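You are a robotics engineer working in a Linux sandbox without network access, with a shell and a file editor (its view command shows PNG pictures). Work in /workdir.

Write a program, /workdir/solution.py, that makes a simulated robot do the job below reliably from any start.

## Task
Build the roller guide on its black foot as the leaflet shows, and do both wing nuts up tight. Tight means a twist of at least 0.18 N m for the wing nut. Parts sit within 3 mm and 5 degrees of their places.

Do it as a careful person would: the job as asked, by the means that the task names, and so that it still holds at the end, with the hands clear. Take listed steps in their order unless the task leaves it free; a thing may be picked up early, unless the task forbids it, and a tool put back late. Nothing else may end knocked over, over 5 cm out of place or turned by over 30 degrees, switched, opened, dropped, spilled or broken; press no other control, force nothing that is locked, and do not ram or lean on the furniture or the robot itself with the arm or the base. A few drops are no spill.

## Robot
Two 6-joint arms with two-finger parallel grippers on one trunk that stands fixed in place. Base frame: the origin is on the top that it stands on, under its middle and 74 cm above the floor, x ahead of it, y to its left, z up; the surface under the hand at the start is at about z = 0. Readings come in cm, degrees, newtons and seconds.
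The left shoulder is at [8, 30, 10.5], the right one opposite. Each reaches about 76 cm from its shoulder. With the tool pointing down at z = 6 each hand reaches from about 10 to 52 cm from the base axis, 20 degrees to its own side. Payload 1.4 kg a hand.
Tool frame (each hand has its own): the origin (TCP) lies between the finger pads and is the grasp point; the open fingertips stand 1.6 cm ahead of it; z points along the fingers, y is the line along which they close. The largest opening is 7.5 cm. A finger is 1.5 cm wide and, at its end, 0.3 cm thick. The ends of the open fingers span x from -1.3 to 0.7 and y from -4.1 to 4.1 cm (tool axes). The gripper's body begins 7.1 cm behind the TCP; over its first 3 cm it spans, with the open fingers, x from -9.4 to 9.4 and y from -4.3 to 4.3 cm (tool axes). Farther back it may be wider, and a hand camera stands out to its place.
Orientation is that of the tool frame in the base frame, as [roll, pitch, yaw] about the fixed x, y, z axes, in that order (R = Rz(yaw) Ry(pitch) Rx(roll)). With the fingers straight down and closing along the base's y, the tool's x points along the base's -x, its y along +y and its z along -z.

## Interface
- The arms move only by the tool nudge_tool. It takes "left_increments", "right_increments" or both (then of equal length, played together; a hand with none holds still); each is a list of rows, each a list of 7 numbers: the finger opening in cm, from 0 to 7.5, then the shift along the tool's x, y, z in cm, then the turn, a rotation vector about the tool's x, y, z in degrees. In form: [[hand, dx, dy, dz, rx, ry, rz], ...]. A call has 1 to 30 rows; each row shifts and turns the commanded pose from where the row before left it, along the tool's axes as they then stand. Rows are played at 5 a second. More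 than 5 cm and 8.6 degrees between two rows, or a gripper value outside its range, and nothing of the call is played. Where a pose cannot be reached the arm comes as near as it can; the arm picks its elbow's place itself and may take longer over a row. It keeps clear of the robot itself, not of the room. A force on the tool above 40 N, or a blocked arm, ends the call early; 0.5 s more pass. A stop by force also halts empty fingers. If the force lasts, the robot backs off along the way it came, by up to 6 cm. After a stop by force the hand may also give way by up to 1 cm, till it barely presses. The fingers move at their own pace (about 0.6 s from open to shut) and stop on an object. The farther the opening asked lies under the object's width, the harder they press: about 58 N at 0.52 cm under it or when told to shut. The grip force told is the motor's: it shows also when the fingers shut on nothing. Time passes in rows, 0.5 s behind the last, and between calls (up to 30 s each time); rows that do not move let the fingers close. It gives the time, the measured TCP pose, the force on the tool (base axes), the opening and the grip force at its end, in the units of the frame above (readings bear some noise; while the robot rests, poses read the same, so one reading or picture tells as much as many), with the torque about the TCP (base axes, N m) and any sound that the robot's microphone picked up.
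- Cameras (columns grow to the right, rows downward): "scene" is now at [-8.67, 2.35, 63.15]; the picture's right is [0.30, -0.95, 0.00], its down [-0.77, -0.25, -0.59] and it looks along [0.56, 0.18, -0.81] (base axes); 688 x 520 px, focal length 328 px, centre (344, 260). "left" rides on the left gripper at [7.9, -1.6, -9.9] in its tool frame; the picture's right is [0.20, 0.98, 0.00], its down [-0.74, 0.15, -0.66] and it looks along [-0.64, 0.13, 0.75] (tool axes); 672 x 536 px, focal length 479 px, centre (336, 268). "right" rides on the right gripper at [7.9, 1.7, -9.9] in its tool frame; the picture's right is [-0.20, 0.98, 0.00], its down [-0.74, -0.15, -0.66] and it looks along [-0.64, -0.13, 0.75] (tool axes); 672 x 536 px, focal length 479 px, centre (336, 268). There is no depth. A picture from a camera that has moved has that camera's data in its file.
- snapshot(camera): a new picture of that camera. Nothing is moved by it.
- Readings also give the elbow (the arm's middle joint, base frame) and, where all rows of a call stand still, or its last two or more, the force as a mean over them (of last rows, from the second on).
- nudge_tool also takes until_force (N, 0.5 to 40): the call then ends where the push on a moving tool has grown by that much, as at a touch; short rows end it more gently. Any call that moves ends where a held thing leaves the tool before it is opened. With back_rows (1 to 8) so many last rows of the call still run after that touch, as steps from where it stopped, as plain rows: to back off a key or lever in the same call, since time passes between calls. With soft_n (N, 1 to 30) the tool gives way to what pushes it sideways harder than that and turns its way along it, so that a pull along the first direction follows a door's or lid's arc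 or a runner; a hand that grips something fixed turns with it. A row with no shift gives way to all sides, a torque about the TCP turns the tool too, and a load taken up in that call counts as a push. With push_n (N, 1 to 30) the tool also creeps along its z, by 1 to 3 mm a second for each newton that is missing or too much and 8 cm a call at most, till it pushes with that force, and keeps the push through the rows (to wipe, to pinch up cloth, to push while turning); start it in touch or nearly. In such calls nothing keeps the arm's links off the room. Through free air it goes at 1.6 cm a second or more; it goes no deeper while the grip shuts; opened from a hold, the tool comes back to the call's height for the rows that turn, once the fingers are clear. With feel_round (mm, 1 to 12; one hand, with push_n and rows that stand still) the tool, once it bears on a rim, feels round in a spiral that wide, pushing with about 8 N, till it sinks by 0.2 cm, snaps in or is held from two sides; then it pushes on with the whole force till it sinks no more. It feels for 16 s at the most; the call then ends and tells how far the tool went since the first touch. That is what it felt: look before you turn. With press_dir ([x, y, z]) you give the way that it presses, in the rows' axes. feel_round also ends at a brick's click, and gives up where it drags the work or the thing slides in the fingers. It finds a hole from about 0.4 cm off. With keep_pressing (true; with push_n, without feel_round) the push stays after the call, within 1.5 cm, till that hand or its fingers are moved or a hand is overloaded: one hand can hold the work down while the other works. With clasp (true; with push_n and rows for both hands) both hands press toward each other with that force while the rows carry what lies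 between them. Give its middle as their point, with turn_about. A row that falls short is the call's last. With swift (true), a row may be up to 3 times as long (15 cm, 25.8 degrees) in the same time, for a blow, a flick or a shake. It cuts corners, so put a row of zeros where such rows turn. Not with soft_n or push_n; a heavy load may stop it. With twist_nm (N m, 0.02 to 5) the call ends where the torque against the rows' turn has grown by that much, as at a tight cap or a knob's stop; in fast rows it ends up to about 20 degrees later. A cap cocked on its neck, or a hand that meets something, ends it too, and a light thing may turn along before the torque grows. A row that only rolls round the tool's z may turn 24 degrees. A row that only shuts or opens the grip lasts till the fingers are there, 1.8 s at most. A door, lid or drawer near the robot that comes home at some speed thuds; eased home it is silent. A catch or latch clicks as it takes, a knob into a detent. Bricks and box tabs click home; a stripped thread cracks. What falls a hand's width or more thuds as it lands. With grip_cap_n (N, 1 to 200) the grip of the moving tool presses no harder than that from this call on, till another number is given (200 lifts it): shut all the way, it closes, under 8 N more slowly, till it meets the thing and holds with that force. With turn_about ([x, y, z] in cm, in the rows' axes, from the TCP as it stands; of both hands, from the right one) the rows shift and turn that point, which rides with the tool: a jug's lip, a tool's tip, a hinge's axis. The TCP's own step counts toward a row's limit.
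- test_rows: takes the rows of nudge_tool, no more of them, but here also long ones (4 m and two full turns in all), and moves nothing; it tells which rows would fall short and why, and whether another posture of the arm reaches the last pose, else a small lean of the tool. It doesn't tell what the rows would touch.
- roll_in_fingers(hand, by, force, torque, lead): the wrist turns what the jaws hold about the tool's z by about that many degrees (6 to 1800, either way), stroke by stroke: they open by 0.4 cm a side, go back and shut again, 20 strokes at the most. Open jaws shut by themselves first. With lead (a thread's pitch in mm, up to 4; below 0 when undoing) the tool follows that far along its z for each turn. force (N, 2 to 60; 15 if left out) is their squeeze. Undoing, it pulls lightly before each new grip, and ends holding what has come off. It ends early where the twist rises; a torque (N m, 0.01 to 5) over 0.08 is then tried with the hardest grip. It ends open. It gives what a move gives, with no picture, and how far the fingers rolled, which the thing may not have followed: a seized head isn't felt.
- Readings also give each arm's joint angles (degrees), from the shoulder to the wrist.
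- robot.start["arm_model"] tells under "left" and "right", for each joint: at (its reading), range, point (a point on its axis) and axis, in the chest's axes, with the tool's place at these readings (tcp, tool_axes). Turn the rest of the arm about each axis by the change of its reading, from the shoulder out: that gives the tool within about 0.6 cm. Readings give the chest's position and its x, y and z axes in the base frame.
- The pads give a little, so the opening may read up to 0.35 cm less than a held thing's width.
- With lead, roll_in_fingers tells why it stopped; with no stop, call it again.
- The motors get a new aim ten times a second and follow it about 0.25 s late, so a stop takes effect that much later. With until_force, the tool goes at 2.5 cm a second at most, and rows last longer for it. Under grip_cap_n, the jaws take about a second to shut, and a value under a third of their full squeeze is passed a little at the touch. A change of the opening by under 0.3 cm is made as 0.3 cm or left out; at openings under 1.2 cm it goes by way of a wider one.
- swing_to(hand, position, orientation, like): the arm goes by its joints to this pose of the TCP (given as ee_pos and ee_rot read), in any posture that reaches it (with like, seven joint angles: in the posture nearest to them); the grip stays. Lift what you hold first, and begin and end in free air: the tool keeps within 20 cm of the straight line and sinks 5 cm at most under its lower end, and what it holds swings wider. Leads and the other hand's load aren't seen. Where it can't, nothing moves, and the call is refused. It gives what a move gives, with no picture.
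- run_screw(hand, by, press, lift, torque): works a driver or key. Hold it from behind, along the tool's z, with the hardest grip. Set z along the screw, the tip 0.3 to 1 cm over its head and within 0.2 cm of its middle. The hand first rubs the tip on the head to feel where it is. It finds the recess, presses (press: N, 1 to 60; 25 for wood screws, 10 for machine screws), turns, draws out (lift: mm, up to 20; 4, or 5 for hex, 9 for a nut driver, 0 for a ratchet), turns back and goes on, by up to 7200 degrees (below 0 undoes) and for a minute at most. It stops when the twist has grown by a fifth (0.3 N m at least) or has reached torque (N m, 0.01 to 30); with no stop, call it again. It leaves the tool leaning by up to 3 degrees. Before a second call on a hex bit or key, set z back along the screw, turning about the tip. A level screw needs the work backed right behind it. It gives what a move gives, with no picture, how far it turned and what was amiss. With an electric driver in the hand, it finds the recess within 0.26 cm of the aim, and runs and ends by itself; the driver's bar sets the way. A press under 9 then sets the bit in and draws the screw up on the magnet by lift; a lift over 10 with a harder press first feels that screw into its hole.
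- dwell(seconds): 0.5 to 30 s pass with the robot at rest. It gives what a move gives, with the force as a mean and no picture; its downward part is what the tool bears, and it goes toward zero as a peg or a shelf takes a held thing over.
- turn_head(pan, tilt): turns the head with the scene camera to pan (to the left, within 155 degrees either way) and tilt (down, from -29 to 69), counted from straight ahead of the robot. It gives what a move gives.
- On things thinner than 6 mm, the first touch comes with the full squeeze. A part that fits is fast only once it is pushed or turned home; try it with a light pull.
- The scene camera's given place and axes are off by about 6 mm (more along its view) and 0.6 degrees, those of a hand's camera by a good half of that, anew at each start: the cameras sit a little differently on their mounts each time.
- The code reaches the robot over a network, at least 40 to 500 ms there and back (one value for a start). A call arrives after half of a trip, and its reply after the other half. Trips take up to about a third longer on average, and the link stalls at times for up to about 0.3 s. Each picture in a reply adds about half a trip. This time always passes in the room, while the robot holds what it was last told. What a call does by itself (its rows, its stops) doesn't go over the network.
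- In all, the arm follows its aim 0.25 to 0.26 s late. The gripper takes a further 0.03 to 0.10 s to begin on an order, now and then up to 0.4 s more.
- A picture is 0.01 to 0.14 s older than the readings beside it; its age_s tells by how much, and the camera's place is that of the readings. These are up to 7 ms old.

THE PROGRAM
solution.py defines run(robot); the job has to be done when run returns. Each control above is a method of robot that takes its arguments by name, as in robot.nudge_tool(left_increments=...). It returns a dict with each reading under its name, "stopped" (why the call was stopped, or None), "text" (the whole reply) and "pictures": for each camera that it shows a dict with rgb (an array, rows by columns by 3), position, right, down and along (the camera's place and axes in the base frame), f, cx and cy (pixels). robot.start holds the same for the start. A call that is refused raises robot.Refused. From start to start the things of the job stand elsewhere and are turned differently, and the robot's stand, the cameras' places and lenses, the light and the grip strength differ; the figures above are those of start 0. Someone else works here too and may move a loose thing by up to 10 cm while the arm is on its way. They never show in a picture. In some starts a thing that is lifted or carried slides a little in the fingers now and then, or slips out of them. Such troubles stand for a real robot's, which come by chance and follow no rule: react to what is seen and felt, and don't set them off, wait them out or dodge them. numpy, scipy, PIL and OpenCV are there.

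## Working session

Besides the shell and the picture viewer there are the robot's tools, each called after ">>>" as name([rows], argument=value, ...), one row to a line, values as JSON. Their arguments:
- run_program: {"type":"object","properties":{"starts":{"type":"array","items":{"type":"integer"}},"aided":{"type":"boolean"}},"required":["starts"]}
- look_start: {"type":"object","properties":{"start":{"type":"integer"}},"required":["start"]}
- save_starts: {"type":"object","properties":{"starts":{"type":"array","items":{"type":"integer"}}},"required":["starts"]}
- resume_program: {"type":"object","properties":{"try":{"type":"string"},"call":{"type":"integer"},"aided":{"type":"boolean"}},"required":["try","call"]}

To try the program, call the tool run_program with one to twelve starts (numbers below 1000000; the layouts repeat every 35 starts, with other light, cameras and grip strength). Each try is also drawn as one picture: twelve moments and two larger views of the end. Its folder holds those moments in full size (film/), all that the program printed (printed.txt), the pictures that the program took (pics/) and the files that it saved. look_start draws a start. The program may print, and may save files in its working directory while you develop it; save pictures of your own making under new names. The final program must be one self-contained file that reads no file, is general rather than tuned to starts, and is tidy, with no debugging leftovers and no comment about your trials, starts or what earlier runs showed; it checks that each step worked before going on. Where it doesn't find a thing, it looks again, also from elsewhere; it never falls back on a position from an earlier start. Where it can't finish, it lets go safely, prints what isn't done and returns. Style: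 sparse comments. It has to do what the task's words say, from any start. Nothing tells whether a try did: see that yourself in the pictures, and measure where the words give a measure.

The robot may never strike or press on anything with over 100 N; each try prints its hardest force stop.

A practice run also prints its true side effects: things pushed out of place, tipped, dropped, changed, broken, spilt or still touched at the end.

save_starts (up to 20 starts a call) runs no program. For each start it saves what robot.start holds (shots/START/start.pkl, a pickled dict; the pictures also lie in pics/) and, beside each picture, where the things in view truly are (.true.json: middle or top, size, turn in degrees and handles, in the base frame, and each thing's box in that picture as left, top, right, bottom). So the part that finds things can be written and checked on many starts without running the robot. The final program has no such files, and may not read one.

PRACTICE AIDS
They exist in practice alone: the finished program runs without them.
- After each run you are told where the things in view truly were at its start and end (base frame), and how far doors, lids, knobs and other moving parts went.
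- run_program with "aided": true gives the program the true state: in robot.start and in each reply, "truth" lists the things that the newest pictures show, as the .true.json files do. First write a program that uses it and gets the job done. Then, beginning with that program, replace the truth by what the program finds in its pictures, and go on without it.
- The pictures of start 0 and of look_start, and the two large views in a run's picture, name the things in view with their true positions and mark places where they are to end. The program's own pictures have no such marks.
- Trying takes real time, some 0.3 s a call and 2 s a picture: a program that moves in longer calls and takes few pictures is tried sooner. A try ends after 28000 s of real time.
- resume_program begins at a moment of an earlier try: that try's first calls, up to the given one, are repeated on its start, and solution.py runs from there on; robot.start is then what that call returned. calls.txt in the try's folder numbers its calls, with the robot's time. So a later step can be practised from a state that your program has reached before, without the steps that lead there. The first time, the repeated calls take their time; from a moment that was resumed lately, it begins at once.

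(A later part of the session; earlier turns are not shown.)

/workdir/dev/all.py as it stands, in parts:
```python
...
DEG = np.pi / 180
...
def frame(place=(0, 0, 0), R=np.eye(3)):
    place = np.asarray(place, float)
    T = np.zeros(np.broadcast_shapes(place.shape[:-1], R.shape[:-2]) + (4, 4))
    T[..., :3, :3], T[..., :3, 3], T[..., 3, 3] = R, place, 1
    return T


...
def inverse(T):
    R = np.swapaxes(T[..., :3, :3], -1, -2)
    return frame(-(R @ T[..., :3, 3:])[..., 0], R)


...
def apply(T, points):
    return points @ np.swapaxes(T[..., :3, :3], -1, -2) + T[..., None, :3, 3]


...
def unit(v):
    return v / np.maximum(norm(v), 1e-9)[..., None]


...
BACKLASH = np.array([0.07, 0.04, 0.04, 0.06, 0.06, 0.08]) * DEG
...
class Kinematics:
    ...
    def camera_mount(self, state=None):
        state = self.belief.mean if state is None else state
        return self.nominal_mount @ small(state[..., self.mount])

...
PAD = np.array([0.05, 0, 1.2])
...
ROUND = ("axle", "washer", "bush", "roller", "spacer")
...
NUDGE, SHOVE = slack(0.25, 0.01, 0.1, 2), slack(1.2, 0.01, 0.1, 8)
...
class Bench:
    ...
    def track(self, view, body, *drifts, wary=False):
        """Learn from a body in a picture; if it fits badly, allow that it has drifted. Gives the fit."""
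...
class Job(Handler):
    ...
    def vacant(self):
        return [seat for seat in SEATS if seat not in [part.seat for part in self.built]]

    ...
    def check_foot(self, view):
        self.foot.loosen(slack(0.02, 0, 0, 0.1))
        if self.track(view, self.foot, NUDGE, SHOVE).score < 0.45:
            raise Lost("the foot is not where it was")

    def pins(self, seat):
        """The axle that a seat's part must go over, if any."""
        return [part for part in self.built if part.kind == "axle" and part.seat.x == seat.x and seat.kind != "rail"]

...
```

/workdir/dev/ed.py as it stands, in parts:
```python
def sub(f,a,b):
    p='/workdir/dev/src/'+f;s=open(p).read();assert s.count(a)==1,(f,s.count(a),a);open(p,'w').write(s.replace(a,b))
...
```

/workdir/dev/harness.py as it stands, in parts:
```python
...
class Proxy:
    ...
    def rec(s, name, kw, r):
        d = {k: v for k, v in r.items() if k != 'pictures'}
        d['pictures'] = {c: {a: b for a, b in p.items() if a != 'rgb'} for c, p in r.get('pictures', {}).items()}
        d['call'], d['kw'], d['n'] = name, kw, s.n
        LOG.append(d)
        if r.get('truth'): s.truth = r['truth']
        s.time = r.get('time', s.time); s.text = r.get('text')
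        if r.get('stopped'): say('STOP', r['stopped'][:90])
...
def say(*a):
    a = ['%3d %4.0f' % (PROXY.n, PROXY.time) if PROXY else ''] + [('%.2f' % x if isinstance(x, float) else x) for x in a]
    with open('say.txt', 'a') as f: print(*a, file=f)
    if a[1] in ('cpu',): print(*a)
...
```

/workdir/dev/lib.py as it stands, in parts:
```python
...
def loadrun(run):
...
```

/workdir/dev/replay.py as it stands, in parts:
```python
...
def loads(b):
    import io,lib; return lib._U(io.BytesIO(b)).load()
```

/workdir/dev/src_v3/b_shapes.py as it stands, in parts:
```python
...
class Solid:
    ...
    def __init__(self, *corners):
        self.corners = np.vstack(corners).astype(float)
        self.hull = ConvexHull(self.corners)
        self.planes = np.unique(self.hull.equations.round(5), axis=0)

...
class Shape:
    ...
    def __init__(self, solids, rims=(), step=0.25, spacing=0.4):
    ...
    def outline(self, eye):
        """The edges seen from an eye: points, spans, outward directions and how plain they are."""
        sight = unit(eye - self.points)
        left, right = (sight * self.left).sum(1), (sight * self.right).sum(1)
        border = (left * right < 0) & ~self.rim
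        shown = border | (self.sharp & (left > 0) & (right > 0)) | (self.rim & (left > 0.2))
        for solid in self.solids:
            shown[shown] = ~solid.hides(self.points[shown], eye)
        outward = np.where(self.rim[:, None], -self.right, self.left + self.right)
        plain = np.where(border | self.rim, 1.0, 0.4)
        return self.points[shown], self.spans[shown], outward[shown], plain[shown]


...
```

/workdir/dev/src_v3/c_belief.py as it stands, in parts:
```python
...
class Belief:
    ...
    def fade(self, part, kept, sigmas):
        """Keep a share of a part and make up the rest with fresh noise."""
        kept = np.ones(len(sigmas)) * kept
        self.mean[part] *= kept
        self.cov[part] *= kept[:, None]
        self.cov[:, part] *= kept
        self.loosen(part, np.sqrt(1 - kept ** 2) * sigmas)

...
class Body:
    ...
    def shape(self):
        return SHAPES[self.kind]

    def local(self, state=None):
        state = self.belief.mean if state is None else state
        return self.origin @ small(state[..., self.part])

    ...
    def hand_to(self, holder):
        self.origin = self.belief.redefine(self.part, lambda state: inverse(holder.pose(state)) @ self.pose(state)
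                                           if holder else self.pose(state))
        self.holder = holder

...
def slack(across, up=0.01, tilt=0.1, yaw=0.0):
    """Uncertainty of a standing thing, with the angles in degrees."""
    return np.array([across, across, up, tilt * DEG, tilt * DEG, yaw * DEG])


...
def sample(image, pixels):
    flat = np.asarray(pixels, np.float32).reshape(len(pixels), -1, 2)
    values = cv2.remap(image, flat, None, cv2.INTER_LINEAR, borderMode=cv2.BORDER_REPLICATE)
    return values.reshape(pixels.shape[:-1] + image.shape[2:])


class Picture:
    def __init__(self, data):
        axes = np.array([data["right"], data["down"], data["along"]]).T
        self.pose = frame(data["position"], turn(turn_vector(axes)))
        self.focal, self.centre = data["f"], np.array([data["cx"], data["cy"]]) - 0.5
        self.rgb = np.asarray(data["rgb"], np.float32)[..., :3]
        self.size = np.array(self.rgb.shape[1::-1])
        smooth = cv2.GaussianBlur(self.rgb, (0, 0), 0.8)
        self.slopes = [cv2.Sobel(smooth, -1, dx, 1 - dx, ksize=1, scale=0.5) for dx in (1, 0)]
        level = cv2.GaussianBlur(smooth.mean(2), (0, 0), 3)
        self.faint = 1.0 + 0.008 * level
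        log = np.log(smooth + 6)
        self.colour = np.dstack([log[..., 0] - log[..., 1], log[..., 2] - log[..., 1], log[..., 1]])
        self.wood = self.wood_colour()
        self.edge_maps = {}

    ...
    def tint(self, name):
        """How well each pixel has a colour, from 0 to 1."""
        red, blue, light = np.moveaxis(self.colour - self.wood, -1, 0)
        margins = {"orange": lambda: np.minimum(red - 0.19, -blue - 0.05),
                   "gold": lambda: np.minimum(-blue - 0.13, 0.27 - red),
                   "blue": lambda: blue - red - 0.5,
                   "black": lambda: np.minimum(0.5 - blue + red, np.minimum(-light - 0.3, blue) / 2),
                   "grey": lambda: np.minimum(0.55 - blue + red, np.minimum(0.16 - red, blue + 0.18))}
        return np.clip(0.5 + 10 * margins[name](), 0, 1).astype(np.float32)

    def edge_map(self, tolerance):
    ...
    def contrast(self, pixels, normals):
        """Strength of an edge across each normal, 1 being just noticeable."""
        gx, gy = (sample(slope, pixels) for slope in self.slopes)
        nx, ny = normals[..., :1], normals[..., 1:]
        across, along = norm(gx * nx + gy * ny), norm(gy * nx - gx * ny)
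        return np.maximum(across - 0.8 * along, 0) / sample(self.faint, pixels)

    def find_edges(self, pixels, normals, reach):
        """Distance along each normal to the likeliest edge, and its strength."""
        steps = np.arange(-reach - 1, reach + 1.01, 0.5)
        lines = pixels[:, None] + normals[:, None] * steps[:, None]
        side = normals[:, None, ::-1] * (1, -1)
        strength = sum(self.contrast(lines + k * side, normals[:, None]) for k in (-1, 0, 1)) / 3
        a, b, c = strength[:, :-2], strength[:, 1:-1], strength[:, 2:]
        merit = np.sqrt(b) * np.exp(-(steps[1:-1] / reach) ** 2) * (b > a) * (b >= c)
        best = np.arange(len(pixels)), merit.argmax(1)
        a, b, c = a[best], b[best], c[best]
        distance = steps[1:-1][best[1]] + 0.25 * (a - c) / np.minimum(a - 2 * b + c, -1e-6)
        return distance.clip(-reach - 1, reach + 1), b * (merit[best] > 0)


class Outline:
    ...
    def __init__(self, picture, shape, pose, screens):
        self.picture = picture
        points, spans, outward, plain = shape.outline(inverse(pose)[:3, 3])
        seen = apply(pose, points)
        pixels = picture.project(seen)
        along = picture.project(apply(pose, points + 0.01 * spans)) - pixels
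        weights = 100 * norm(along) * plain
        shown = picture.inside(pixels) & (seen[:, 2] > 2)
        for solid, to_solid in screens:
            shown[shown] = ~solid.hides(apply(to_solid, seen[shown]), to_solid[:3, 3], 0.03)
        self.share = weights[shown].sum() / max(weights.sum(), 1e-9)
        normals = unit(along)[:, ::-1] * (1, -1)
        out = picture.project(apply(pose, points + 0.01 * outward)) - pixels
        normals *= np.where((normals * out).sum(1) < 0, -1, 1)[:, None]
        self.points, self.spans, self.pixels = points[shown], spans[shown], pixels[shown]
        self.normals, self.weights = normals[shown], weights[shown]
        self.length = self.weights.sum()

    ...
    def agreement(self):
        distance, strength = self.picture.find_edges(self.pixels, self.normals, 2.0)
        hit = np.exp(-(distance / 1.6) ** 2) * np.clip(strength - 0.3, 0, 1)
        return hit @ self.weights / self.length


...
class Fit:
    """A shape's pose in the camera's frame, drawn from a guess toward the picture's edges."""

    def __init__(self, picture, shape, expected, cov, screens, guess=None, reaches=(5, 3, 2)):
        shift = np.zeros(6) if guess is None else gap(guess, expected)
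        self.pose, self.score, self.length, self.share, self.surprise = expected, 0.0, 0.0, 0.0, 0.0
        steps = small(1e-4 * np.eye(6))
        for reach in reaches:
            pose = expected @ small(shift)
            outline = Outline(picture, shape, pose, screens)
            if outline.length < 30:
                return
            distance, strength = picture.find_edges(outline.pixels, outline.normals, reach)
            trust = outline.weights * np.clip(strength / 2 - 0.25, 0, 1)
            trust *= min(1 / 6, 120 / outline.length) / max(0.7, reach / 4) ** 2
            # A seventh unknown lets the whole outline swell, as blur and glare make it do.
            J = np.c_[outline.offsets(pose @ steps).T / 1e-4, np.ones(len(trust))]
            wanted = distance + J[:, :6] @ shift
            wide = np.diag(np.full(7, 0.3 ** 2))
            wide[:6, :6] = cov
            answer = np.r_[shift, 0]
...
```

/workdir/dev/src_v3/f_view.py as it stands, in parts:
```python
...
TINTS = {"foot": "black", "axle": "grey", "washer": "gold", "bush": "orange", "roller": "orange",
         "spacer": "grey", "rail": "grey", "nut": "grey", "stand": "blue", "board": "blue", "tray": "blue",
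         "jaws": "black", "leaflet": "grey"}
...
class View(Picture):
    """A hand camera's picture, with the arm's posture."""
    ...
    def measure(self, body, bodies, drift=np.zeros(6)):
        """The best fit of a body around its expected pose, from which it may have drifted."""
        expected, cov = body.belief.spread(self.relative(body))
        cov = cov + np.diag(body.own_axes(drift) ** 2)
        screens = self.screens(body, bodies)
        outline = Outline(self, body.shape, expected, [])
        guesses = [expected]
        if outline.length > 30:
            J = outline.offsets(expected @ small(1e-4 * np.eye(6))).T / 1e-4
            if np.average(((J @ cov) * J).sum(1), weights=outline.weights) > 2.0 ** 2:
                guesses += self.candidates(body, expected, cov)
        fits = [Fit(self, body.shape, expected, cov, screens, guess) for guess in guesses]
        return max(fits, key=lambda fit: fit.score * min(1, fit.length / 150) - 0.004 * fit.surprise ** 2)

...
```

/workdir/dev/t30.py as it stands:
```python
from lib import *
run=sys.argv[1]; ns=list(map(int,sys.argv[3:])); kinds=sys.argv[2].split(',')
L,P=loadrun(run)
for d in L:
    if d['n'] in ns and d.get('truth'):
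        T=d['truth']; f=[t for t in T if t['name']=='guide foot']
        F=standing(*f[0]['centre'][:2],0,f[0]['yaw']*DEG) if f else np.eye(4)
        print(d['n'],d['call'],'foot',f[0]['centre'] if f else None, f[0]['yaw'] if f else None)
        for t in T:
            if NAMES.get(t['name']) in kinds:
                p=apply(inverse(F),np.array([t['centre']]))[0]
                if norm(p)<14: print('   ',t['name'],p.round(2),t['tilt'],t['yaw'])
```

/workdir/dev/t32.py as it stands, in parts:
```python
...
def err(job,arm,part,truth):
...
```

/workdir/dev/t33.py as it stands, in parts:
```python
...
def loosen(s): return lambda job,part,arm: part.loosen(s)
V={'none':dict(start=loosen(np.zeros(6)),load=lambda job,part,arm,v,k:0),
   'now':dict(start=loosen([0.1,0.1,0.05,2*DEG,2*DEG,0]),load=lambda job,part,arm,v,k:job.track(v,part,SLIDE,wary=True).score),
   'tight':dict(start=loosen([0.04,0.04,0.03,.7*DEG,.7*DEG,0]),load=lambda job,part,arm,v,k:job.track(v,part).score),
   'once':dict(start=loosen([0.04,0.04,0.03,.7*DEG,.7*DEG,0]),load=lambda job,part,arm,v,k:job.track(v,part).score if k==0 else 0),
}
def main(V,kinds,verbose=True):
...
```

View /workdir/v.png

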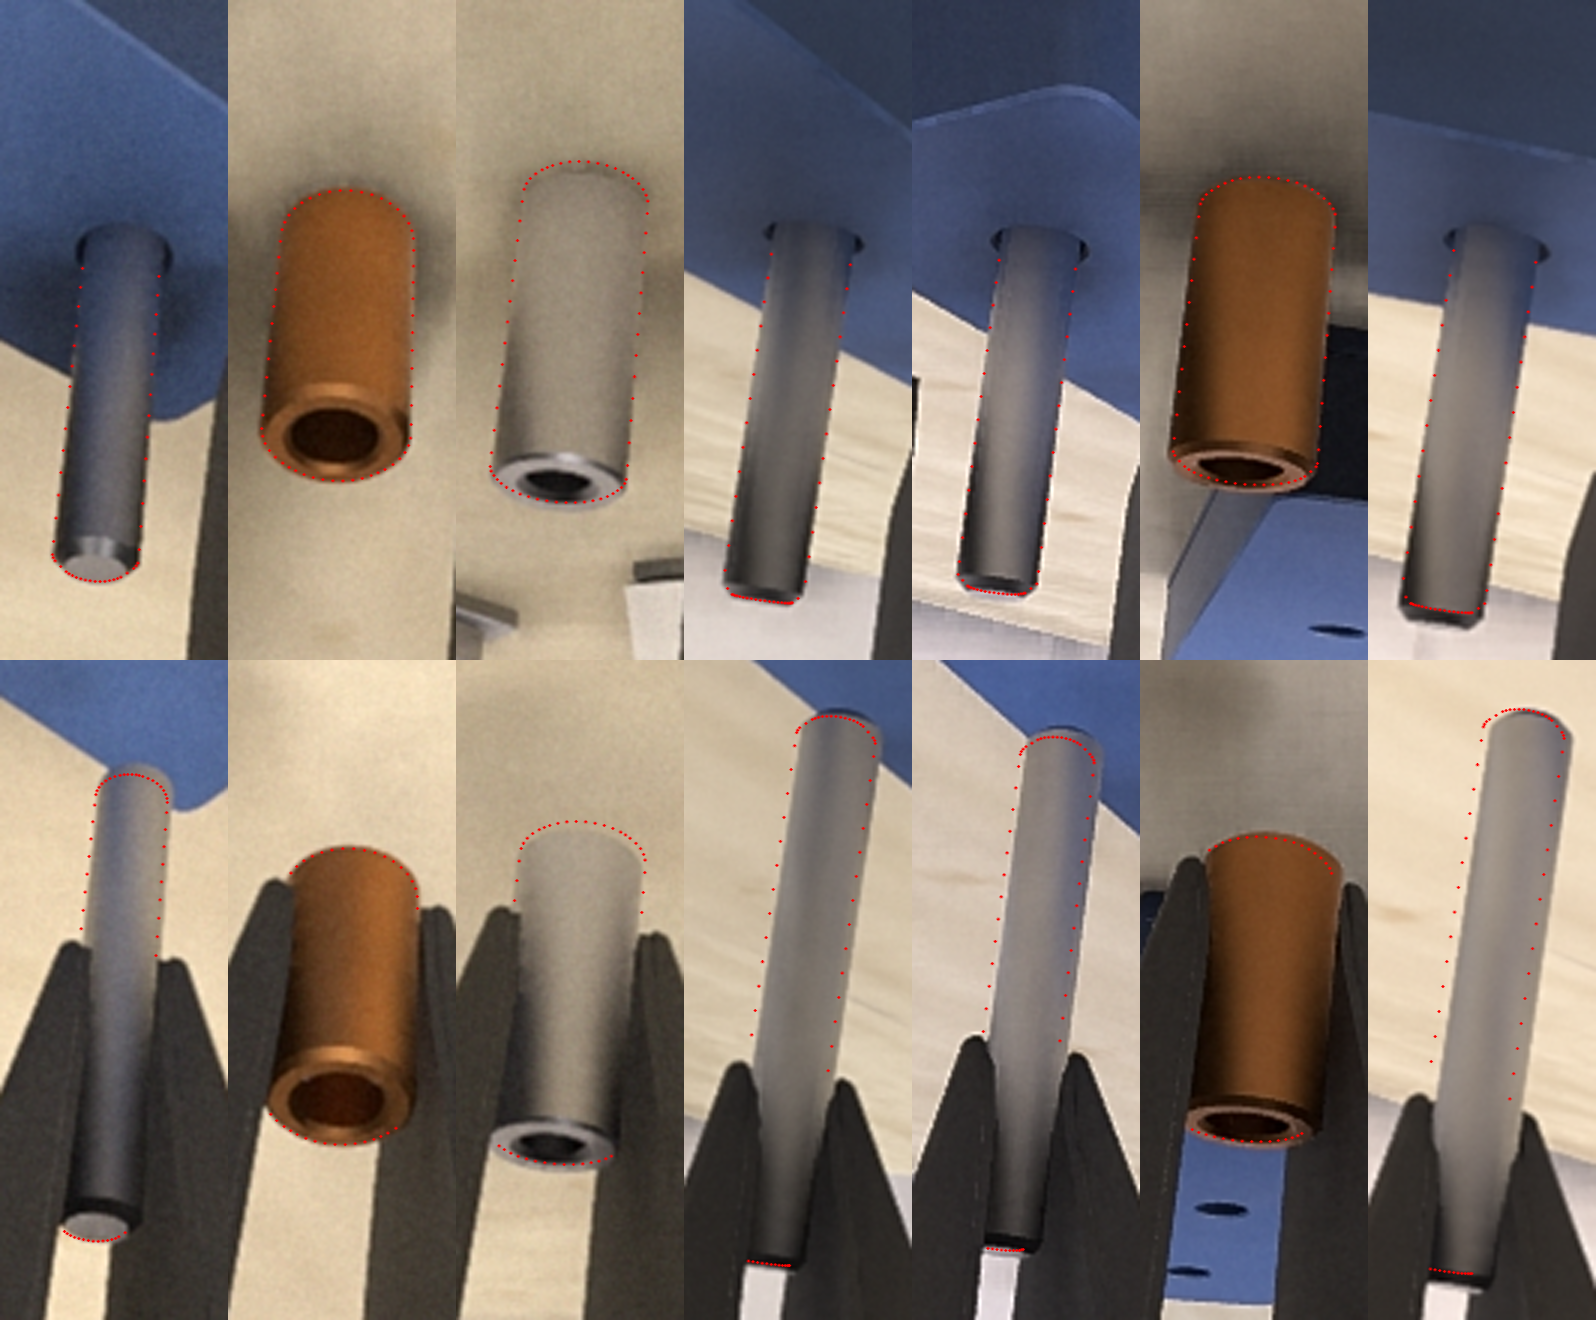

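```bash
cd /workdir/dev; cat ed.py; python - <<'E'
from ed import *
sub('b_shapes.py','''        plain = np.where(border | self.rim, 1.0, 0.4)
        return self.points[shown], self.spans[shown], outward[shown], plain[shown]
''','''        plain = np.where(border | self.rim, 1.0, 0.4)
        return self.points[shown], self.spans[shown], outward[shown], plain[shown], border[shown]
''')
sub('b_shapes.py','''        """The edges seen from an eye: points, spans, outward directions and how plain they are."""''',
 '''        """The edges seen from an eye: points, spans, outward directions, how plain, and which are borders."""''')
sub('c_belief.py','points, spans, outward, plain = shape.outline','points, spans, outward, plain, border = shape.outline')
sub('c_belief.py','''        self.normals, self.weights = normals[shown], weights[shown]
''','''        self.normals, self.weights, self.border = normals[shown], weights[shown], border[shown]
''')
sub('c_belief.py','''    def find_edges(self, pixels, normals, reach):
        """Distance along each normal to the likeliest edge, and its strength."""
        steps = np.arange(-reach - 1, reach + 1.01, 0.5)
        lines = pixels[:, None] + normals[:, None] * steps[:, None]
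        side = normals[:, None, ::-1] * (1, -1)
        strength = sum(self.contrast(lines + k * side, normals[:, None]) for k in (-1, 0, 1)) / 3
        a, b, c = strength[:, :-2], strength[:, 1:-1], strength[:, 2:]
        merit = np.sqrt(b) * np.exp(-(steps[1:-1] / reach) ** 2) * (b > a) * (b >= c)
        best = np.arange(len(pixels)), merit.argmax(1)
''','''    def find_edges(self, outline, reach, tint=None):
        """Distance along each normal to the likeliest edge, and its strength. At a border the tint should end."""
        steps, normals = np.arange(-reach - 1, reach + 1.01, 0.5), outline.normals[:, None]
        lines = outline.pixels[:, None] + normals * steps[:, None]
        strength = sum(self.contrast(lines + k * normals[..., ::-1] * (1, -1), normals) for k in (-1, 0, 1)) / 3
        a, b, c = strength[:, :-2], strength[:, 1:-1], strength[:, 2:]
        merit = np.sqrt(b) * np.exp(-(steps[1:-1] / reach) ** 2) * (b > a) * (b >= c)
        if tint is not None:
            drop = sample(tint, lines - 2 * normals) - sample(tint, lines + 2 * normals)
            merit *= 1 + 4 * outline.border[:, None] * drop[:, 1:-1].clip(0)
        best = np.arange(len(lines)), merit.argmax(1)
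''')
sub('c_belief.py','self.picture.find_edges(self.pixels, self.normals, 2.0)','self.picture.find_edges(self, 2.0)')
sub('c_belief.py','picture.find_edges(outline.pixels, outline.normals, reach)','picture.find_edges(outline, reach, tint)')
sub('c_belief.py','def __init__(self, picture, shape, expected, cov, screens, guess=None, reaches=(5, 3, 2)):','def __init__(self, picture, shape, expected, cov, screens, guess=None, tint=None, reaches=(5, 3, 2)):')
sub('f_view.py','''        fits = [Fit(self, body.shape, expected, cov, screens, guess) for guess in guesses]
''','''        fits = [Fit(self, body.shape, expected, cov, screens, guess, self.tint(TINTS[body.kind])) for guess in guesses]
''')
sub('c_belief.py','''        """How well each pixel has a colour, from 0 to 1."""
''','''        """How well each pixel has a colour, from 0 to 1."""
        if name in self.tints:
            return self.tints[name]
''')
sub('c_belief.py','''        return np.clip(0.5 + 10 * margins[name](), 0, 1).astype(np.float32)
''','''        return self.tints.setdefault(name, np.clip(0.5 + 10 * margins[name](), 0, 1).astype(np.float32))
''')
sub('c_belief.py','self.edge_maps = {}','self.edge_maps, self.tints = {}, {}')
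E
cat > t36.py <<'E'
from t33 import *
import t33
RUNS={}
def before(rec):
    run='/workdir/runs/022'+rec['name']
    if run not in RUNS: RUNS.clear(); RUNS[run]=loadrun(run)
    L,P=RUNS[run]; lines=[l.split() for l in open(run+'/say.txt')]
    n0=max(int(l[0]) for l in lines if l[2]=='replan' and int(l[0])<rec['n'])
    return [(dict(d,rgb=rgb(d['file'])),d['rd'][d['hand']+'_width']) for d in P if n0<=d['n']<rec['n']]
def see(job,arm,data,op):
    v=View(data,arm,op); job.belief.fade(arm.lash,np.exp(-np.abs(v.q-arm.q)/(3*DEG)),BACKLASH); arm.q=v.q; return v
def evaluate(rec,variant,datas):
    job,part,transfer=loads(rec['state']); arm=transfer.arm
    if variant.get('redo',1):
        part.loosen(slack(0.15,0.02,0))
        for data,op in before(rec):
            v=see(job,arm,data,op); job.track(v,part,NUDGE)
    part.hand_to(arm); arm.load=part
    pinched=apply(part.local()@transfer.grasp,PAD[None])[0]
    part.origin=frame(-pinched[1]*Y)@part.origin
    variant['start'](job,part,arm)
    seat=job.vacant()[0]
    sc=[]
    for k,(l,data) in enumerate(zip(rec['looks'],datas)):
        v=see(job,arm,data,l['opening'])
        sc.append(variant['load'](job,part,arm,v,k))
        if k==0:
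            for pin in job.pins(seat): pin.loosen(slack(0.01,0,0.8))
        else:
            job.check_foot(v)
            for pin in job.pins(seat): job.track(v,pin)
    return np.r_[err(job,arm,part,l['truth']),sc]
t33.evaluate=evaluate
def deep(depth,side,tilt):
    def f(job,part,arm):
        part.loosen([side,side,side,tilt*DEG,tilt*DEG,0 if part.kind in ROUND else 2*DEG])
        sight=unit(-(inverse(part.local())@arm.camera_mount())[:3,3]+part.shape.middle); v=np.r_[sight*depth,0,0,0]
        job.belief.cov[part.part,part.part]+=np.outer(v,v)
    return f
plain=lambda job,part,arm,v,k:job.track(v,part).score
if __name__=='__main__': main({'none':V['none'],'now':V['now'],'d1':dict(start=deep(.1,.06,.7),load=plain),'d2':dict(start=deep(.25,.06,.7),load=plain),'d3':dict(start=deep(.25,.06,1.5),load=plain)},sys.argv[1].split(','))
E
export OMP_NUM_THREADS=1 OPENBLAS_NUM_THREADS=1; python t36.py washer,roller,rail > /tmp/a.txt 2>&1 & python t36.py axle,bush,spacer > /tmp/b.txt 2>&1; wait; cat /tmp/a.txt /tmp/b.txt | awk '/mean/ || /Error/'
```

```text
def sub(f,a,b):
    p='/workdir/dev/src/'+f;s=open(p).read();assert s.count(a)==1,(f,s.count(a),a);open(p,'w').write(s.replace(a,b))
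def cut(f,a,b,new):
    """replace from marker a up to (not including) marker b"""
    p='/workdir/dev/src/'+f;s=open(p).read();assert s.count(a)==1,(f,s.count(a),a);i=s.index(a);j=s.index(b,i+1) if b else len(s);open(p,'w').write(s[:i]+new+s[j:])
('rail', 'd1') 6 mean [-0.43 -0.38  0.25] rms [0.6  0.6  0.38] tilt 0.5
('rail', 'd2') 6 mean [-0.87 -0.29  0.46] rms [1.37 0.47 0.76] tilt 0.5
('rail', 'd3') 6 mean [-0.53 -0.35  0.29] rms [0.77 0.57 0.49] tilt 0.5
('rail', 'none') 6 mean [-0.96 -0.42  0.19] rms [1.47 0.44 0.68] tilt 0.6
('rail', 'now') 6 mean [-0.85 -0.28  0.62] rms [1.28 0.46 0.9 ] tilt 0.9
('roller', 'd1') 21 mean [-0.03  0.16  0.17] rms [0.7  0.39 1.23] tilt 0.8
('roller', 'd2') 21 mean [-0.03  0.16  0.17] rms [0.69 0.39 1.23] tilt 0.8
('roller', 'd3') 21 mean [0.13 0.15 0.1 ] rms [0.56 0.41 1.14] tilt 0.8
('roller', 'none') 21 mean [-0.16  0.12 -0.67] rms [0.68 0.46 1.58] tilt 0.7
('roller', 'now') 21 mean [ 0.08  0.16 -0.26] rms [0.55 0.42 0.5 ] tilt 0.5
('washer', 'd1') 35 mean [-0.13  0.1  -0.03] rms [1.26 0.47 0.88] tilt 1.0
('washer', 'd2') 35 mean [-0.47  0.03  0.47] rms [1.69 0.54 1.28] tilt 1.1
('washer', 'd3') 35 mean [-0.66 -0.01  0.49] rms [1.07 0.45 0.85] tilt 1.3
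('washer', 'none') 35 mean [ 0.88  0.02 -1.68] rms [1.5  0.44 1.94] tilt 1.3
('washer', 'now') 35 mean [ 0.11  0.12 -0.36] rms [1.1  0.47 0.9 ] tilt 1.8
('axle', 'd1') 34 mean [ 0.89  0.24 -0.78] rms [1.4  0.41 0.95] tilt 0.5
('axle', 'd2') 34 mean [ 0.81  0.24 -0.75] rms [1.15 0.39 0.9 ] tilt 0.4
('axle', 'd3') 34 mean [ 0.93  0.26 -0.88] rms [1.47 0.42 1.1 ] tilt 0.4
('axle', 'none') 34 mean [ 1.02  0.03 -1.06] rms [1.89 0.31 1.4 ] tilt 0.5
('axle', 'now') 34 mean [ 0.92  0.21 -0.86] rms [1.66 0.49 1.06] tilt 1.3
('bush', 'd1') 27 mean [ 0.71  0.32 -0.64] rms [1.18 0.52 1.59] tilt 0.4
('bush', 'd2') 27 mean [ 0.56  0.3  -0.33] rms [0.89 0.5  0.83] tilt 0.4
('bush', 'd3') 27 mean [ 0.76  0.34 -0.54] rms [1.07 0.53 0.99] tilt 0.7
('bush', 'none') 27 mean [ 0.54  0.22 -1.1 ] rms [1.54 0.43 2.06] tilt 0.4
('bush', 'now') 27 mean [ 0.88  0.38 -0.74] rms [1.4  0.58 1.15] tilt 1.2
('spacer', 'd1') 14 mean [ 0.98  0.21 -1.01] rms [1.31 0.48 1.57] tilt 0.5
('spacer', 'd2') 14 mean [ 1.16  0.22 -1.15] rms [1.53 0.49 1.75] tilt 0.4
('spacer', 'd3') 14 mean [ 1.38  0.27 -1.41] rms [1.68 0.56 1.92] tilt 0.9
('spacer', 'none') 14 mean [-0.12  0.   -1.06] rms [0.67 0.48 1.65] tilt 0.5
('spacer', 'now') 14 mean [ 1.04  0.17 -0.75] rms [1.32 0.5  1.22] tilt 1.4
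```

```bash
cd /workdir/dev; python - <<'E'
s=open('t36.py').read()
s=s.replace("        part.loosen(slack(0.15,0.02,0))\n","        part.loosen(slack(0.15,0.02,0)); q=arm.q\n").replace("job.track(v,part,NUDGE)\n","job.track(v,part,NUDGE)\n        arm.q=q\n")
open('t36.py','w').write(s)
E
export OMP_NUM_THREADS=1 OPENBLAS_NUM_THREADS=1; python t36.py washer,roller,rail > /tmp/a.txt 2>&1 & python t36.py axle,bush,spacer > /tmp/b.txt 2>&1; wait; cat /tmp/a.txt /tmp/b.txt | awk '/mean/ || /Error/'; grep washer /tmp/a.txt | head -18
```

```text
('rail', 'd1') 6 mean [-0.66 -0.34  0.3 ] rms [1.29 0.53 0.7 ] tilt 0.6
('rail', 'd2') 6 mean [-0.49 -0.35  0.28] rms [0.93 0.55 0.66] tilt 0.6
('rail', 'd3') 6 mean [-0.4  -0.38  0.22] rms [0.58 0.6  0.38] tilt 0.7
('rail', 'none') 6 mean [-1.32 -0.42  0.18] rms [1.85 0.44 0.83] tilt 0.6
('rail', 'now') 6 mean [-0.81 -0.3   0.56] rms [1.29 0.46 0.82] tilt 0.6
('roller', 'd1') 21 mean [0.11 0.15 0.1 ] rms [0.56 0.4  1.14] tilt 0.8
('roller', 'd2') 21 mean [0.12 0.15 0.09] rms [0.57 0.4  1.14] tilt 0.8
('roller', 'd3') 21 mean [0.14 0.15 0.11] rms [0.56 0.41 1.14] tilt 0.8
('roller', 'none') 21 mean [-0.02  0.13  0.18] rms [0.64 0.46 1.15] tilt 0.8
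('roller', 'now') 21 mean [ 0.07  0.16 -0.22] rms [0.52 0.41 0.47] tilt 0.5
('washer', 'd1') 35 mean [-0.08  0.11 -0.04] rms [1.36 0.48 0.99] tilt 1.0
('washer', 'd2') 35 mean [-0.48  0.05  0.44] rms [1.54 0.53 1.34] tilt 1.1
('washer', 'd3') 35 mean [-0.7  -0.01  0.51] rms [1.05 0.46 0.89] tilt 1.3
('washer', 'none') 35 mean [ 1.08  0.03 -0.95] rms [1.58 0.44 1.27] tilt 1.2
('washer', 'now') 35 mean [ 0.04  0.1  -0.36] rms [0.93 0.46 0.93] tilt 1.9
('axle', 'd1') 34 mean [ 0.72  0.21 -0.58] rms [1.21 0.39 0.72] tilt 0.6
('axle', 'd2') 34 mean [ 0.79  0.23 -0.68] rms [1.18 0.39 0.82] tilt 0.5
('axle', 'd3') 34 mean [ 0.72  0.22 -0.61] rms [1.2  0.39 0.79] tilt 0.5
('axle', 'none') 34 mean [ 1.13  0.04 -0.49] rms [1.97 0.31 0.87] tilt 0.5
('axle', 'now') 34 mean [ 0.83  0.21 -0.5 ] rms [1.53 0.39 0.73] tilt 2.1
('bush', 'd1') 27 mean [ 0.53  0.28 -0.38] rms [1.05 0.5  1.36] tilt 0.3
('bush', 'd2') 27 mean [ 0.44  0.28 -0.18] rms [0.82 0.48 0.72] tilt 0.3
('bush', 'd3') 27 mean [ 0.42  0.28 -0.14] rms [0.82 0.49 0.67] tilt 0.5
('bush', 'none') 27 mean [ 0.81  0.22 -0.21] rms [1.71 0.43 1.62] tilt 0.3
('bush', 'now') 27 mean [ 0.36  0.26 -0.19] rms [0.94 0.49 0.79] tilt 0.6
('spacer', 'd1') 14 mean [ 1.02  0.22 -0.68] rms [1.39 0.52 1.13] tilt 0.6
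('spacer', 'd2') 14 mean [ 1.24  0.25 -0.86] rms [1.68 0.54 1.33] tilt 0.5
('spacer', 'd3') 14 mean [ 1.33  0.28 -0.99] rms [1.64 0.58 1.37] tilt 0.8
('spacer', 'none') 14 mean [ 0.12 -0.   -0.09] rms [0.72 0.47 0.45] tilt 0.5
('spacer', 'now') 14 mean [ 0.49  0.16 -0.22] rms [0.78 0.49 0.65] tilt 1.4
_start0   106 washer   1.1 -0.5 -1.0 t2/3.3 0.00 |  -0.6 -0.3 -0.4 t2/0.3 0.97 |  -1.2 -0.4  0.4 t2/1.4 0.89 |  -1.8 -0.5  1.3 t2/1.8 0.93 |  -1.3 -0.5  0.6 t2/1.0 0.98
_start0   130 washer   3.1 -0.8 -1.0 t4/3.5 0.00 |   3.2 -0.6 -1.5 t4/2.6 0.90 |   3.6 -0.3 -1.9 t4/2.9 0.96 |   4.2 -0.3 -2.5 t4/3.2 0.95 |  -1.1 -0.9  1.2 t4/5.2 0.95
_start10  133 washer   1.2  0.1 -1.7 t5/5.7 0.00 |  -0.1  0.1 -0.9 t5/7.0 0.91 |  -0.9  0.1  0.0 t5/5.8 0.79 |  -1.6 -0.1  0.8 t5/5.5 0.85 |  -1.4 -0.1  0.5 t5/5.8 0.93
_start10  165 washer   1.9  0.4 -1.8 t2/2.9 0.00 |   0.5  0.4 -1.1 t2/0.3 0.94 |  -0.1  0.3 -0.1 t2/1.6 0.87 |  -0.8  0.2  0.8 t2/1.9 0.93 |  -0.4  0.2  0.3 t2/1.3 0.95
_start10  183 washer   1.3  0.7 -2.5 t3/4.6 0.00 |   0.5  0.8 -2.0 t3/0.3 0.93 |   0.2  1.0 -1.3 t3/3.4 0.84 |  -0.7  0.7 -0.0 t3/2.7 0.86 |  -0.5  0.7 -0.3 t3/1.7 0.94
_start15   86 washer   2.8  0.0 -1.6 t2/2.8 0.00 |   0.8  0.4 -1.1 t2/0.3 0.95 |   2.3  0.7 -2.1 t2/3.5 0.86 |   3.1  1.0 -3.2 t2/3.1 0.94 |   0.1  0.3  0.0 t2/0.6 0.96
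_start15  104 washer   3.2 -0.5 -1.2 t5/5.5 0.00 |   0.4 -0.2  0.0 t5/6.8 0.92 |   2.8  0.1 -1.7 t5/4.4 0.87 |  -0.2 -0.4  0.8 t5/6.0 0.94 |   0.1 -0.3  0.5 t5/6.5 0.96
_start15  132 washer   2.8 -0.3 -1.7 t4/5.1 0.00 |   1.6  0.3 -1.4 t4/6.9 0.89 |   1.3  0.4 -0.9 t4/5.7 0.82 |   0.8  0.3 -0.4 t4/5.6 0.84 |   0.4  0.1 -0.1 t4/5.6 0.92
_start17   92 washer   0.7  1.0 -1.3 t1/1.2 0.00 |  -0.1  0.7 -0.3 t1/0.4 0.92 |  -0.6  0.5  0.6 t1/0.5 0.92 |  -0.9  0.5  1.0 t1/0.7 0.97 |  -0.8  0.5  0.8 t1/0.2 0.98
_start17  112 washer   1.1  0.8 -1.0 t2/3.3 0.00 |   0.9  0.5 -0.4 t2/0.4 0.96 |   0.2  0.4  0.6 t2/2.1 0.90 |  -0.2  0.3  1.4 t2/2.6 0.95 |  -0.0  0.3  1.1 t2/2.0 0.96
_start17  134 washer   0.9  0.2 -1.8 t3/4.3 0.00 |   0.8  0.0 -1.1 t3/0.8 0.95 |  -0.0 -0.2  0.2 t3/2.8 0.88 |  -0.3 -0.2  0.8 t3/3.1 0.92 |   0.0 -0.1  0.1 t3/1.9 0.95
_start2   142 washer   1.7  0.3 -1.3 t4/6.1 0.00 |   0.5  0.2 -0.7 t4/6.3 0.92 |  -0.3  0.1  0.3 t4/5.5 0.78 |  -1.1 -0.1  1.3 t4/5.1 0.83 |  -0.8  0.0  0.9 t4/5.0 0.93
_start2   229 washer   1.2  0.4 -1.0 t2/2.9 0.00 |  -0.1  0.2 -0.5 t2/0.4 0.95 |  -0.6  0.2  0.2 t2/1.5 0.91 |  -1.0  0.1  0.9 t2/1.8 0.95 |  -0.9  0.1  0.7 t2/1.3 0.97
_start2   250 washer   1.8 -0.5 -1.7 t2/5.1 0.00 |   0.3 -0.7 -0.7 t2/1.8 0.90 |   0.9 -0.1 -1.2 t2/4.2 0.84 |   0.7 -0.2 -0.9 t2/4.3 0.85 |   0.8 -0.3 -1.3 t2/2.1 0.89
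_start21  104 washer   0.6  0.8  0.0 t3/2.6 0.00 |   0.2  0.8 -0.2 t3/0.7 0.92 |  -0.1  0.7  0.2 t3/1.6 0.89 |  -0.2  0.7  0.4 t3/1.7 0.89 |   0.2  0.8 -0.2 t3/0.8 0.91
_start21  125 washer  -1.5 -0.2  0.7 t2/2.1 0.00 |  -1.3 -0.3  0.9 t2/0.5 0.92 |  -1.9 -0.5  1.5 t2/1.1 0.90 |  -2.3 -0.5  1.9 t2/1.3 0.90 |  -1.5 -0.4  1.1 t2/0.6 0.92
_start21  144 washer   0.1 -0.4  0.1 t2/3.3 0.00 |  -0.4 -0.3 -0.1 t2/0.7 0.97 |  -0.7 -0.4  0.4 t2/1.8 0.94 |  -0.8 -0.5  0.7 t2/1.9 0.94 |  -0.4 -0.3 -0.1 t2/0.9 0.97
_start28  114 washer  -0.5 -0.0  0.3 t1/0.5 0.00 |  -1.3 -0.1  0.7 t1/0.3 0.97 |  -1.5 -0.1  0.9 t1/0.4 0.97 |  -2.0 -0.2  1.2 t1/0.5 0.98 |  -2.1 -0.3  1.2 t1/0.6 0.98
```

```bash
cd /workdir/runs; show(){ awk -v a=$2 -v b=$3 '$1>=a && $1<=b && ($3=="sunk"||$3=="aim"||$3=="miss"||$3=="TRUE"||$3=="SETBACK"||$3=="in")' 022_start$1/say.txt | cut -c1-110; echo; }; show 2 89 128;  show 3 337 380; show 28 317 358; show 4 250 295; show 10 102 118
```

```text
 91  148 in hand [-0.143  0.158 -1.084 -0.199 -0.424 -0.089]
 93  153    miss [-0.9  5.5 72.5  0.3 -1.2]
 95  155    miss [-2.4  0.7 19.6  0.1 -0.4]
 98  161 aim 0.06 3
 99  163 sunk [ 0.5  1.3 14.9 -0.4 -1.2] [-3.7  1.5  3.1]
101  164    miss [-1.   1.4 16.2 -0.2 -0.5]
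104  170 aim 0.03 3
105  172 sunk [-0.1  0.1 14.8 -0.3 -0.4] [-0.6  0.4  5.3]
107  173    miss [-1.6  2.7 17.7 -0.1 -0.5]
108  176 aim 0.06 1
109  178 sunk [-2.4  1.1 14.8 -0.1 -0.6] [0.3 0.9 4.5]
111  179    miss [-1.8  1.7 17.4 -0.1 -0.4]
112  181 aim 0.02 1
113  183 sunk [ 2.1  0.1 14.7 -1.2 -0.4] [-2.1  1.7  4.4]
115  184    miss [-0.6  1.8 17.7 -0.1 -0.5]
117  188 aim 0.03 2
118  190 sunk [ 0.8 -1.7 14.5 -0.4 -0. ] [-5.6  2.5  2.3]
120  191    miss [-0.8  4.  19.3  0.1 -0.7]
122  195 aim 0.05 2
123  198 sunk [ 0.7  2.8 14.4 -0.5 -1. ] [-4.2  1.9  3.1]
123  198 SETBACK the axle did not go on
126  201    miss [-1.3  1.1 74.3  0.  -0.4]
128  204    miss [-1.8  0.2 19.5  0.2 -0.1]

339  574 in hand [2.036 0.421 2.428 0.046 0.725 0.085]
341  579    miss [-4.  -0.4 87.8  0.4  0. ]
343  581    miss [-3.2 -0.2 67.4  0.7  0.1]
346  587 aim 0.07 3
347  589 sunk [-0.5 -0.2 66.9  0.2 -0.2] [-0.7 -3.3  2.7]
349  591    miss [-1.  -0.3 71.4  0.3  0.3]
352  597 aim 0.08 3
353  599 sunk [ 0.  -0.  66.6  0.5 -0.1] [-0.1 -4.6  1.1]
355  600    miss [-2.6  0.2 67.1  0.7  0.1]
359  608 aim 0.05 4
360  610 sunk [ 1.9  0.7 65.7  0.1 -0. ] [0.9 1.  3.2]
362  612    miss [-3.4  0.2 67.   0.8  0.2]
366  620 aim 0.04 4
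367  622 sunk [-1.9 -0.3 66.5  0.6  0.4] [ 0.8 -2.8  2.9]
369  623    miss [-3.   0.5 69.1  0.6  0.1]
370  625 aim 0.04 1
371  627 sunk [-0.3  0.4 66.8  0.7  0.1] [1.3 5.9 6.9]
373  629    miss [-2.5  0.9 66.9  0.9  0.1]
374  631 aim 0.03 1
375  633 sunk [ 1.2 -0.4 65.7  0.5  0.6] [-1.  -3.4  0. ]
375  633 SETBACK the spacer did not go on
378  636    miss [-2.7  0.4 79.5  0.8  0.1]
380  638    miss [-3.1  0.4 66.9  1.   0.3]

319  567 in hand [ 2.374 -0.964  1.374 -3.566 -1.343  0.216]
321  571    miss [ 0.9  1.1 90.6  0.7  0.6]
323  573    miss [ 0.2  0.4 66.9 -0.4 -0.1]
323  573 aim 0.04 0
324  576 sunk [-0.8  0.3 65.  -0.5 -0.1] [-10.4   4.2  -2.7]
326  578    miss [-0.3 -0.3 68.9 -0.2 -0.1]
326  578 aim 0.03 0
327  581 sunk [ 0.4  0.2 66.2 -0.5 -0.3] [-1.5  0.   1.9]
329  583    miss [-0.2 -0.2 66.4 -0.5 -0.3]
337  600 aim 0.21 7
338  602 sunk [-2.3 -1.7 65.  -0.6  0.2] [-5.2  2.7  0.4]
340  604    miss [ 0.2  0.3 66.7 -0.5 -0.4]
342  609 aim 0.03 2
343  612 sunk [ 1.9  1.  66.3 -0.9 -0.7] [ 3.1 -1.2  4.4]
345  613    miss [-0.9 -1.1 65.5 -0.5 -0.1]
348  620 aim 0.03 3
349  622 sunk [ 1.  -1.3 66.  -0.9  0. ] [-2.   1.1  1.6]
351  624    miss [ 0.5 -0.8 66.7 -0.7 -0.2]
352  627 aim 0.03 1
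353  629 sunk [ 0.2  1.3 65.7 -0.7 -0.8] [1.1 1.2 2. ]
353  629 SETBACK the spacer did not go on
356  633    miss [-2.7 -1.2 85.9  0.4  0.2]
358  635    miss [-0.3 -0.  67.4 -0.3 -0.3]
358  635 aim 0.02 0

252  361 in hand [ 1.667 -0.068  1.899  0.234  0.958  0.088]
254  367    miss [-4.7 -5.  75.   0.5 -0.5]
256  369    miss [ 1.1  3.4 47.7 -0.4 -1.6]
260  376 aim 0.04 4
261  378 sunk [-0.4 -0.6 45.9 -0.5 -0.8] [0.3 0.8 1.1]
263  380    miss [ 1.8  2.3 52.7 -0.5 -0.9]
266  386 aim 0.05 3
267  388 sunk [-0.6  0.1 46.7 -0.5 -0.9] [ 0.1 -1.2  1.6]
269  389    miss [ 1.7  3.  53.9 -0.3 -0.9]
273  397 aim 0.05 4
274  399 sunk [-1.3 -0.8 45.8 -0.3 -0.4] [0.4 0.3 2.3]
276  401    miss [ 2.4  4.5 53.6 -0.4 -1.1]
277  403 aim 0.03 1
278  405 sunk [ 0.5  1.8 46.9 -0.4 -0.7] [ 0.1 -0.2  2.8]
280  407    miss [ 1.2  1.6 60.8 -0.  -0.3]
281  409 aim 0.07 1
282  412 sunk [ 0.6 -2.  46.4 -0.4 -0.4] [-0.3  0.4  2.4]
284  413    miss [ 2.5  2.5 54.1 -0.3 -0.8]
287  419 aim 0.08 3
288  421 sunk [-1.8  1.9 46.7 -0.1 -0.9] [-1.  -0.4  2. ]
288  421 SETBACK the roller did not go on
291  424    miss [ 2.8  2.1 66.7 -0.4 -0.7]
293  426    miss [ 2.6  1.8 57.5 -0.3 -0.6]

104  175 in hand [ 0.88  -1.032  6.14   1.193  0.888  0.   ]
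106  179    miss [-0.1  0.7 80.1 -0.5 -0.9]
108  182    miss [-0.2 -0.3 17.4 -0.3  0.4]
110  186 aim 0.06 2
111  188 sunk [-0.8 -0.6 13.7 -0.   1.5] [0.4 3.5 5.6]
113  190    miss [-0.9  0.6 19.1  0.   0.1]
116  196 aim 0.04 3
117  198 sunk [ 0.2 -1.  14.1 -0.2  1.9] [-1.3  3.5  5.5]
```

```bash
cd /workdir/dev; f(){ python t30.py ../runs/022_start$1 $2 ${@:3} | grep -v "$4XX" | awk '/foot/{printf "\n%s %s %s %s %s|",$1,$2,$4,$5,$7; next}{printf " %s",substr($0,index($0,"["))}'; echo; }; f 3 spacer 343 347 353 360 367 371 375 380 381 382 383 384; f 28 spacer 323 324 327 338 343 349 353 358 359 360;  f 2 axle 95 99 105 109 113 118 123 128 129 130 131; f 4 roller 256 261 267 274 278 282 288 293 295 296 297
```

```text
343 snapshot [15.4, 9.0, -117.0| [ 6.31 -0.04  3.2 ] 0 -87.0 [-5.86  0.04  8.3 ] 0 0.0
347 nudge_tool [15.4, 9.0, -117.0| [ 6.31 -0.04  3.2 ] 0 -87.0 [-5.95 -0.    8.3 ] 1 0.0
353 nudge_tool [15.4, 9.0, -117.0| [ 6.31 -0.04  3.2 ] 0 -87.0 [-6.04 -0.05  8.3 ] 0 0.0
360 nudge_tool [15.4, 9.0, -117.0| [ 6.31 -0.04  3.2 ] 0 -87.0 [-6.13 -0.09  8.2 ] 1 0.0
367 nudge_tool [15.4, 9.0, -117.0| [ 6.31 -0.04  3.2 ] 0 -87.0 [-5.86  0.04  8.3 ] 1 0.0
371 nudge_tool [15.4, 9.0, -117.0| [ 6.31 -0.04  3.2 ] 0 -87.0 [-5.9  -0.09  8.3 ] 1 0.0
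375 nudge_tool [15.4, 9.0, -117.0| [ 6.31 -0.04  3.2 ] 0 -87.0 [-6.08  0.04  8.2 ] 1 0.0
380 snapshot [15.4, 9.0, -117.0| [ 6.31 -0.04  3.2 ] 0 -87.0 [-5.81 -0.04  8.3 ] 1 0.0
381 nudge_tool [15.4, 9.0, -117.0| [ 6.31 -0.04  3.2 ] 0 -87.0 [-6.04 -0.05  8.3 ] 1 0.0
382 nudge_tool [15.4, 9.0, -117.0| [ 6.31 -0.04  3.2 ] 0 -87.0 [-5.86  0.04  8.3 ] 1 0.0
383 nudge_tool [15.4, 9.0, -117.0| [ 6.31 -0.04  3.2 ] 0 -87.0 [-5.95 -0.    8.3 ] 1 0.0
384 nudge_tool [15.4, 9.0, -117.0| [ 6.31 -0.04  3.2 ] 0 -87.0 [-5.95 -0.    8.3 ] 1 0.0

323 snapshot [49.7, 14.1, -53.0| [ 6.3  -0.11  8.4 ] 4 -38.0
324 nudge_tool [49.7, 14.1, -53.0| [ 6.36 -0.03  8.2 ] 4 -38.0
327 nudge_tool [49.7, 14.1, -53.0| [ 6.22 -0.05  8.4 ] 4 -38.0
338 nudge_tool [49.7, 14.1, -53.0| [6.4  0.19 8.2 ] 4 -38.0
343 nudge_tool [49.7, 14.1, -53.0| [ 6.1  -0.21  8.4 ] 5 -38.0
349 nudge_tool [49.7, 14.1, -53.0| [6.14 0.01 8.4 ] 5 -37.0
353 nudge_tool [49.7, 14.1, -53.0| [ 6.24 -0.19  8.4 ] 4 -38.0
358 snapshot [49.7, 14.1, -53.0| [ 6.3  -0.11  8.4 ] 4 -38.0
359 nudge_tool [49.7, 14.1, -53.0| [ 6.3  -0.11  8.3 ] 4 -38.0
360 nudge_tool [49.7, 14.1, -53.0| [ 6.22 -0.05  8.5 ] 4 -38.0

95 snapshot [38.6, 12.3, 84.0| [3.31 0.05 4.7 ] 1 144.0 [0.  0.  3.1] 0 -126.0 [-3.62  0.02  3.1 ] 0 144.0
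99 nudge_tool [38.6, 12.3, 84.0| [3.41 0.06 4.3 ] 2 144.0 [0.  0.  3.1] 0 -126.0 [-3.62  0.02  3.1 ] 0 144.0
105 nudge_tool [38.6, 12.3, 84.0| [ 3.32 -0.05  4.3 ] 1 144.0 [0.  0.  3.1] 0 -126.0 [-3.62  0.02  3.1 ] 0 144.0
109 nudge_tool [38.6, 12.3, 84.0| [3.21 0.04 4.3 ] 1 144.0 [0.  0.  3.1] 0 -126.0 [-3.62  0.02  3.1 ] 0 144.0
113 nudge_tool [38.6, 12.3, 84.0| [ 3.63 -0.12  4.3 ] 2 144.0 [0.  0.  3.1] 0 -126.0 [-3.62  0.02  3.1 ] 0 144.0
118 nudge_tool [38.6, 12.3, 84.0| [ 3.44 -0.24  4.3 ] 1 144.0 [0.  0.  3.1] 0 -126.0 [-3.62  0.02  3.1 ] 0 144.0
123 nudge_tool [38.6, 12.3, 84.0| [3.5  0.17 4.3 ] 2 144.0 [0.  0.  3.1] 0 -126.0 [-3.62  0.02  3.1 ] 0 144.0
128 snapshot [38.6, 12.3, 84.0| [ 3.42 -0.04  4.7 ] 1 159.0 [0.  0.  3.1] 0 -126.0 [-3.62  0.02  3.1 ] 0 144.0
129 nudge_tool [38.6, 12.3, 84.0| [ 3.52 -0.03  4.7 ] 1 159.0 [0.  0.  3.1] 0 -126.0 [-3.62  0.02  3.1 ] 0 144.0
130 nudge_tool [38.6, 12.3, 84.0| [ 3.43 -0.14  4.6 ] 1 159.0 [0.  0.  3.1] 0 -126.0 [-3.62  0.02  3.1 ] 0 144.0
131 nudge_tool [38.6, 12.3, 84.0| [ 3.43 -0.14  4.6 ] 1 159.0 [0.  0.  3.1] 0 -126.0 [-3.62  0.02  3.1 ] 0 144.0

256 snapshot [29.5, 25.0, -171.0| [-3.54  0.05  3.2 ] 0 34.0 [3.8  0.31 6.  ] 1 -160.0 [0.02 0.1  3.2 ] 0 0.0
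261 nudge_tool [29.5, 25.0, -171.0| [-3.54  0.05  3.2 ] 0 34.0 [3.75 0.01 5.9 ] 1 -159.0 [0.02 0.1  3.2 ] 0 0.0
267 nudge_tool [29.5, 25.0, -171.0| [-3.54  0.05  3.2 ] 0 34.0 [3.76 0.11 6.  ] 1 -160.0 [0.02 0.1  3.2 ] 0 0.0
274 nudge_tool [29.5, 25.0, -171.0| [-3.54  0.05  3.2 ] 0 34.0 [3.75 0.01 5.9 ] 0 -160.0 [0.02 0.1  3.2 ] 0 0.0
278 nudge_tool [29.5, 25.0, -171.0| [-3.54  0.05  3.2 ] 0 34.0 [3.8  0.31 6.  ] 1 -160.0 [0.02 0.1  3.2 ] 0 0.0
282 nudge_tool [29.5, 25.0, -171.0| [-3.54  0.05  3.2 ] 0 34.0 [ 3.83 -0.1   6.  ] 0 -160.0 [0.02 0.1  3.2 ] 0 0.0
288 nudge_tool [29.5, 25.0, -171.0| [-3.54  0.05  3.2 ] 0 34.0 [3.78 0.21 6.  ] 1 -160.0 [0.02 0.1  3.2 ] 0 0.0
293 snapshot [29.5, 25.0, -171.0| [-3.54  0.05  3.2 ] 0 34.0 [3.98 0.18 7.  ] 1 -160.0 [0.02 0.1  3.2 ] 0 0.0
295 nudge_tool [29.5, 25.0, -171.0| [-3.54  0.05  3.2 ] 0 34.0 [3.68 0.23 6.5 ] 1 -160.0 [0.02 0.1  3.2 ] 0 0.0
296 nudge_tool [29.5, 25.0, -171.0| [-3.54  0.05  3.2 ] 0 34.0 [3.67 0.13 6.4 ] 1 -160.0 [0.02 0.1  3.2 ] 0 0.0
297 nudge_tool [29.5, 25.0, -171.0| [-3.54  0.05  3.2 ] 0 34.0 [3.68 0.23 6.  ] 1 -160.0 [0.02 0.1  3.2 ] 0 0.0
```

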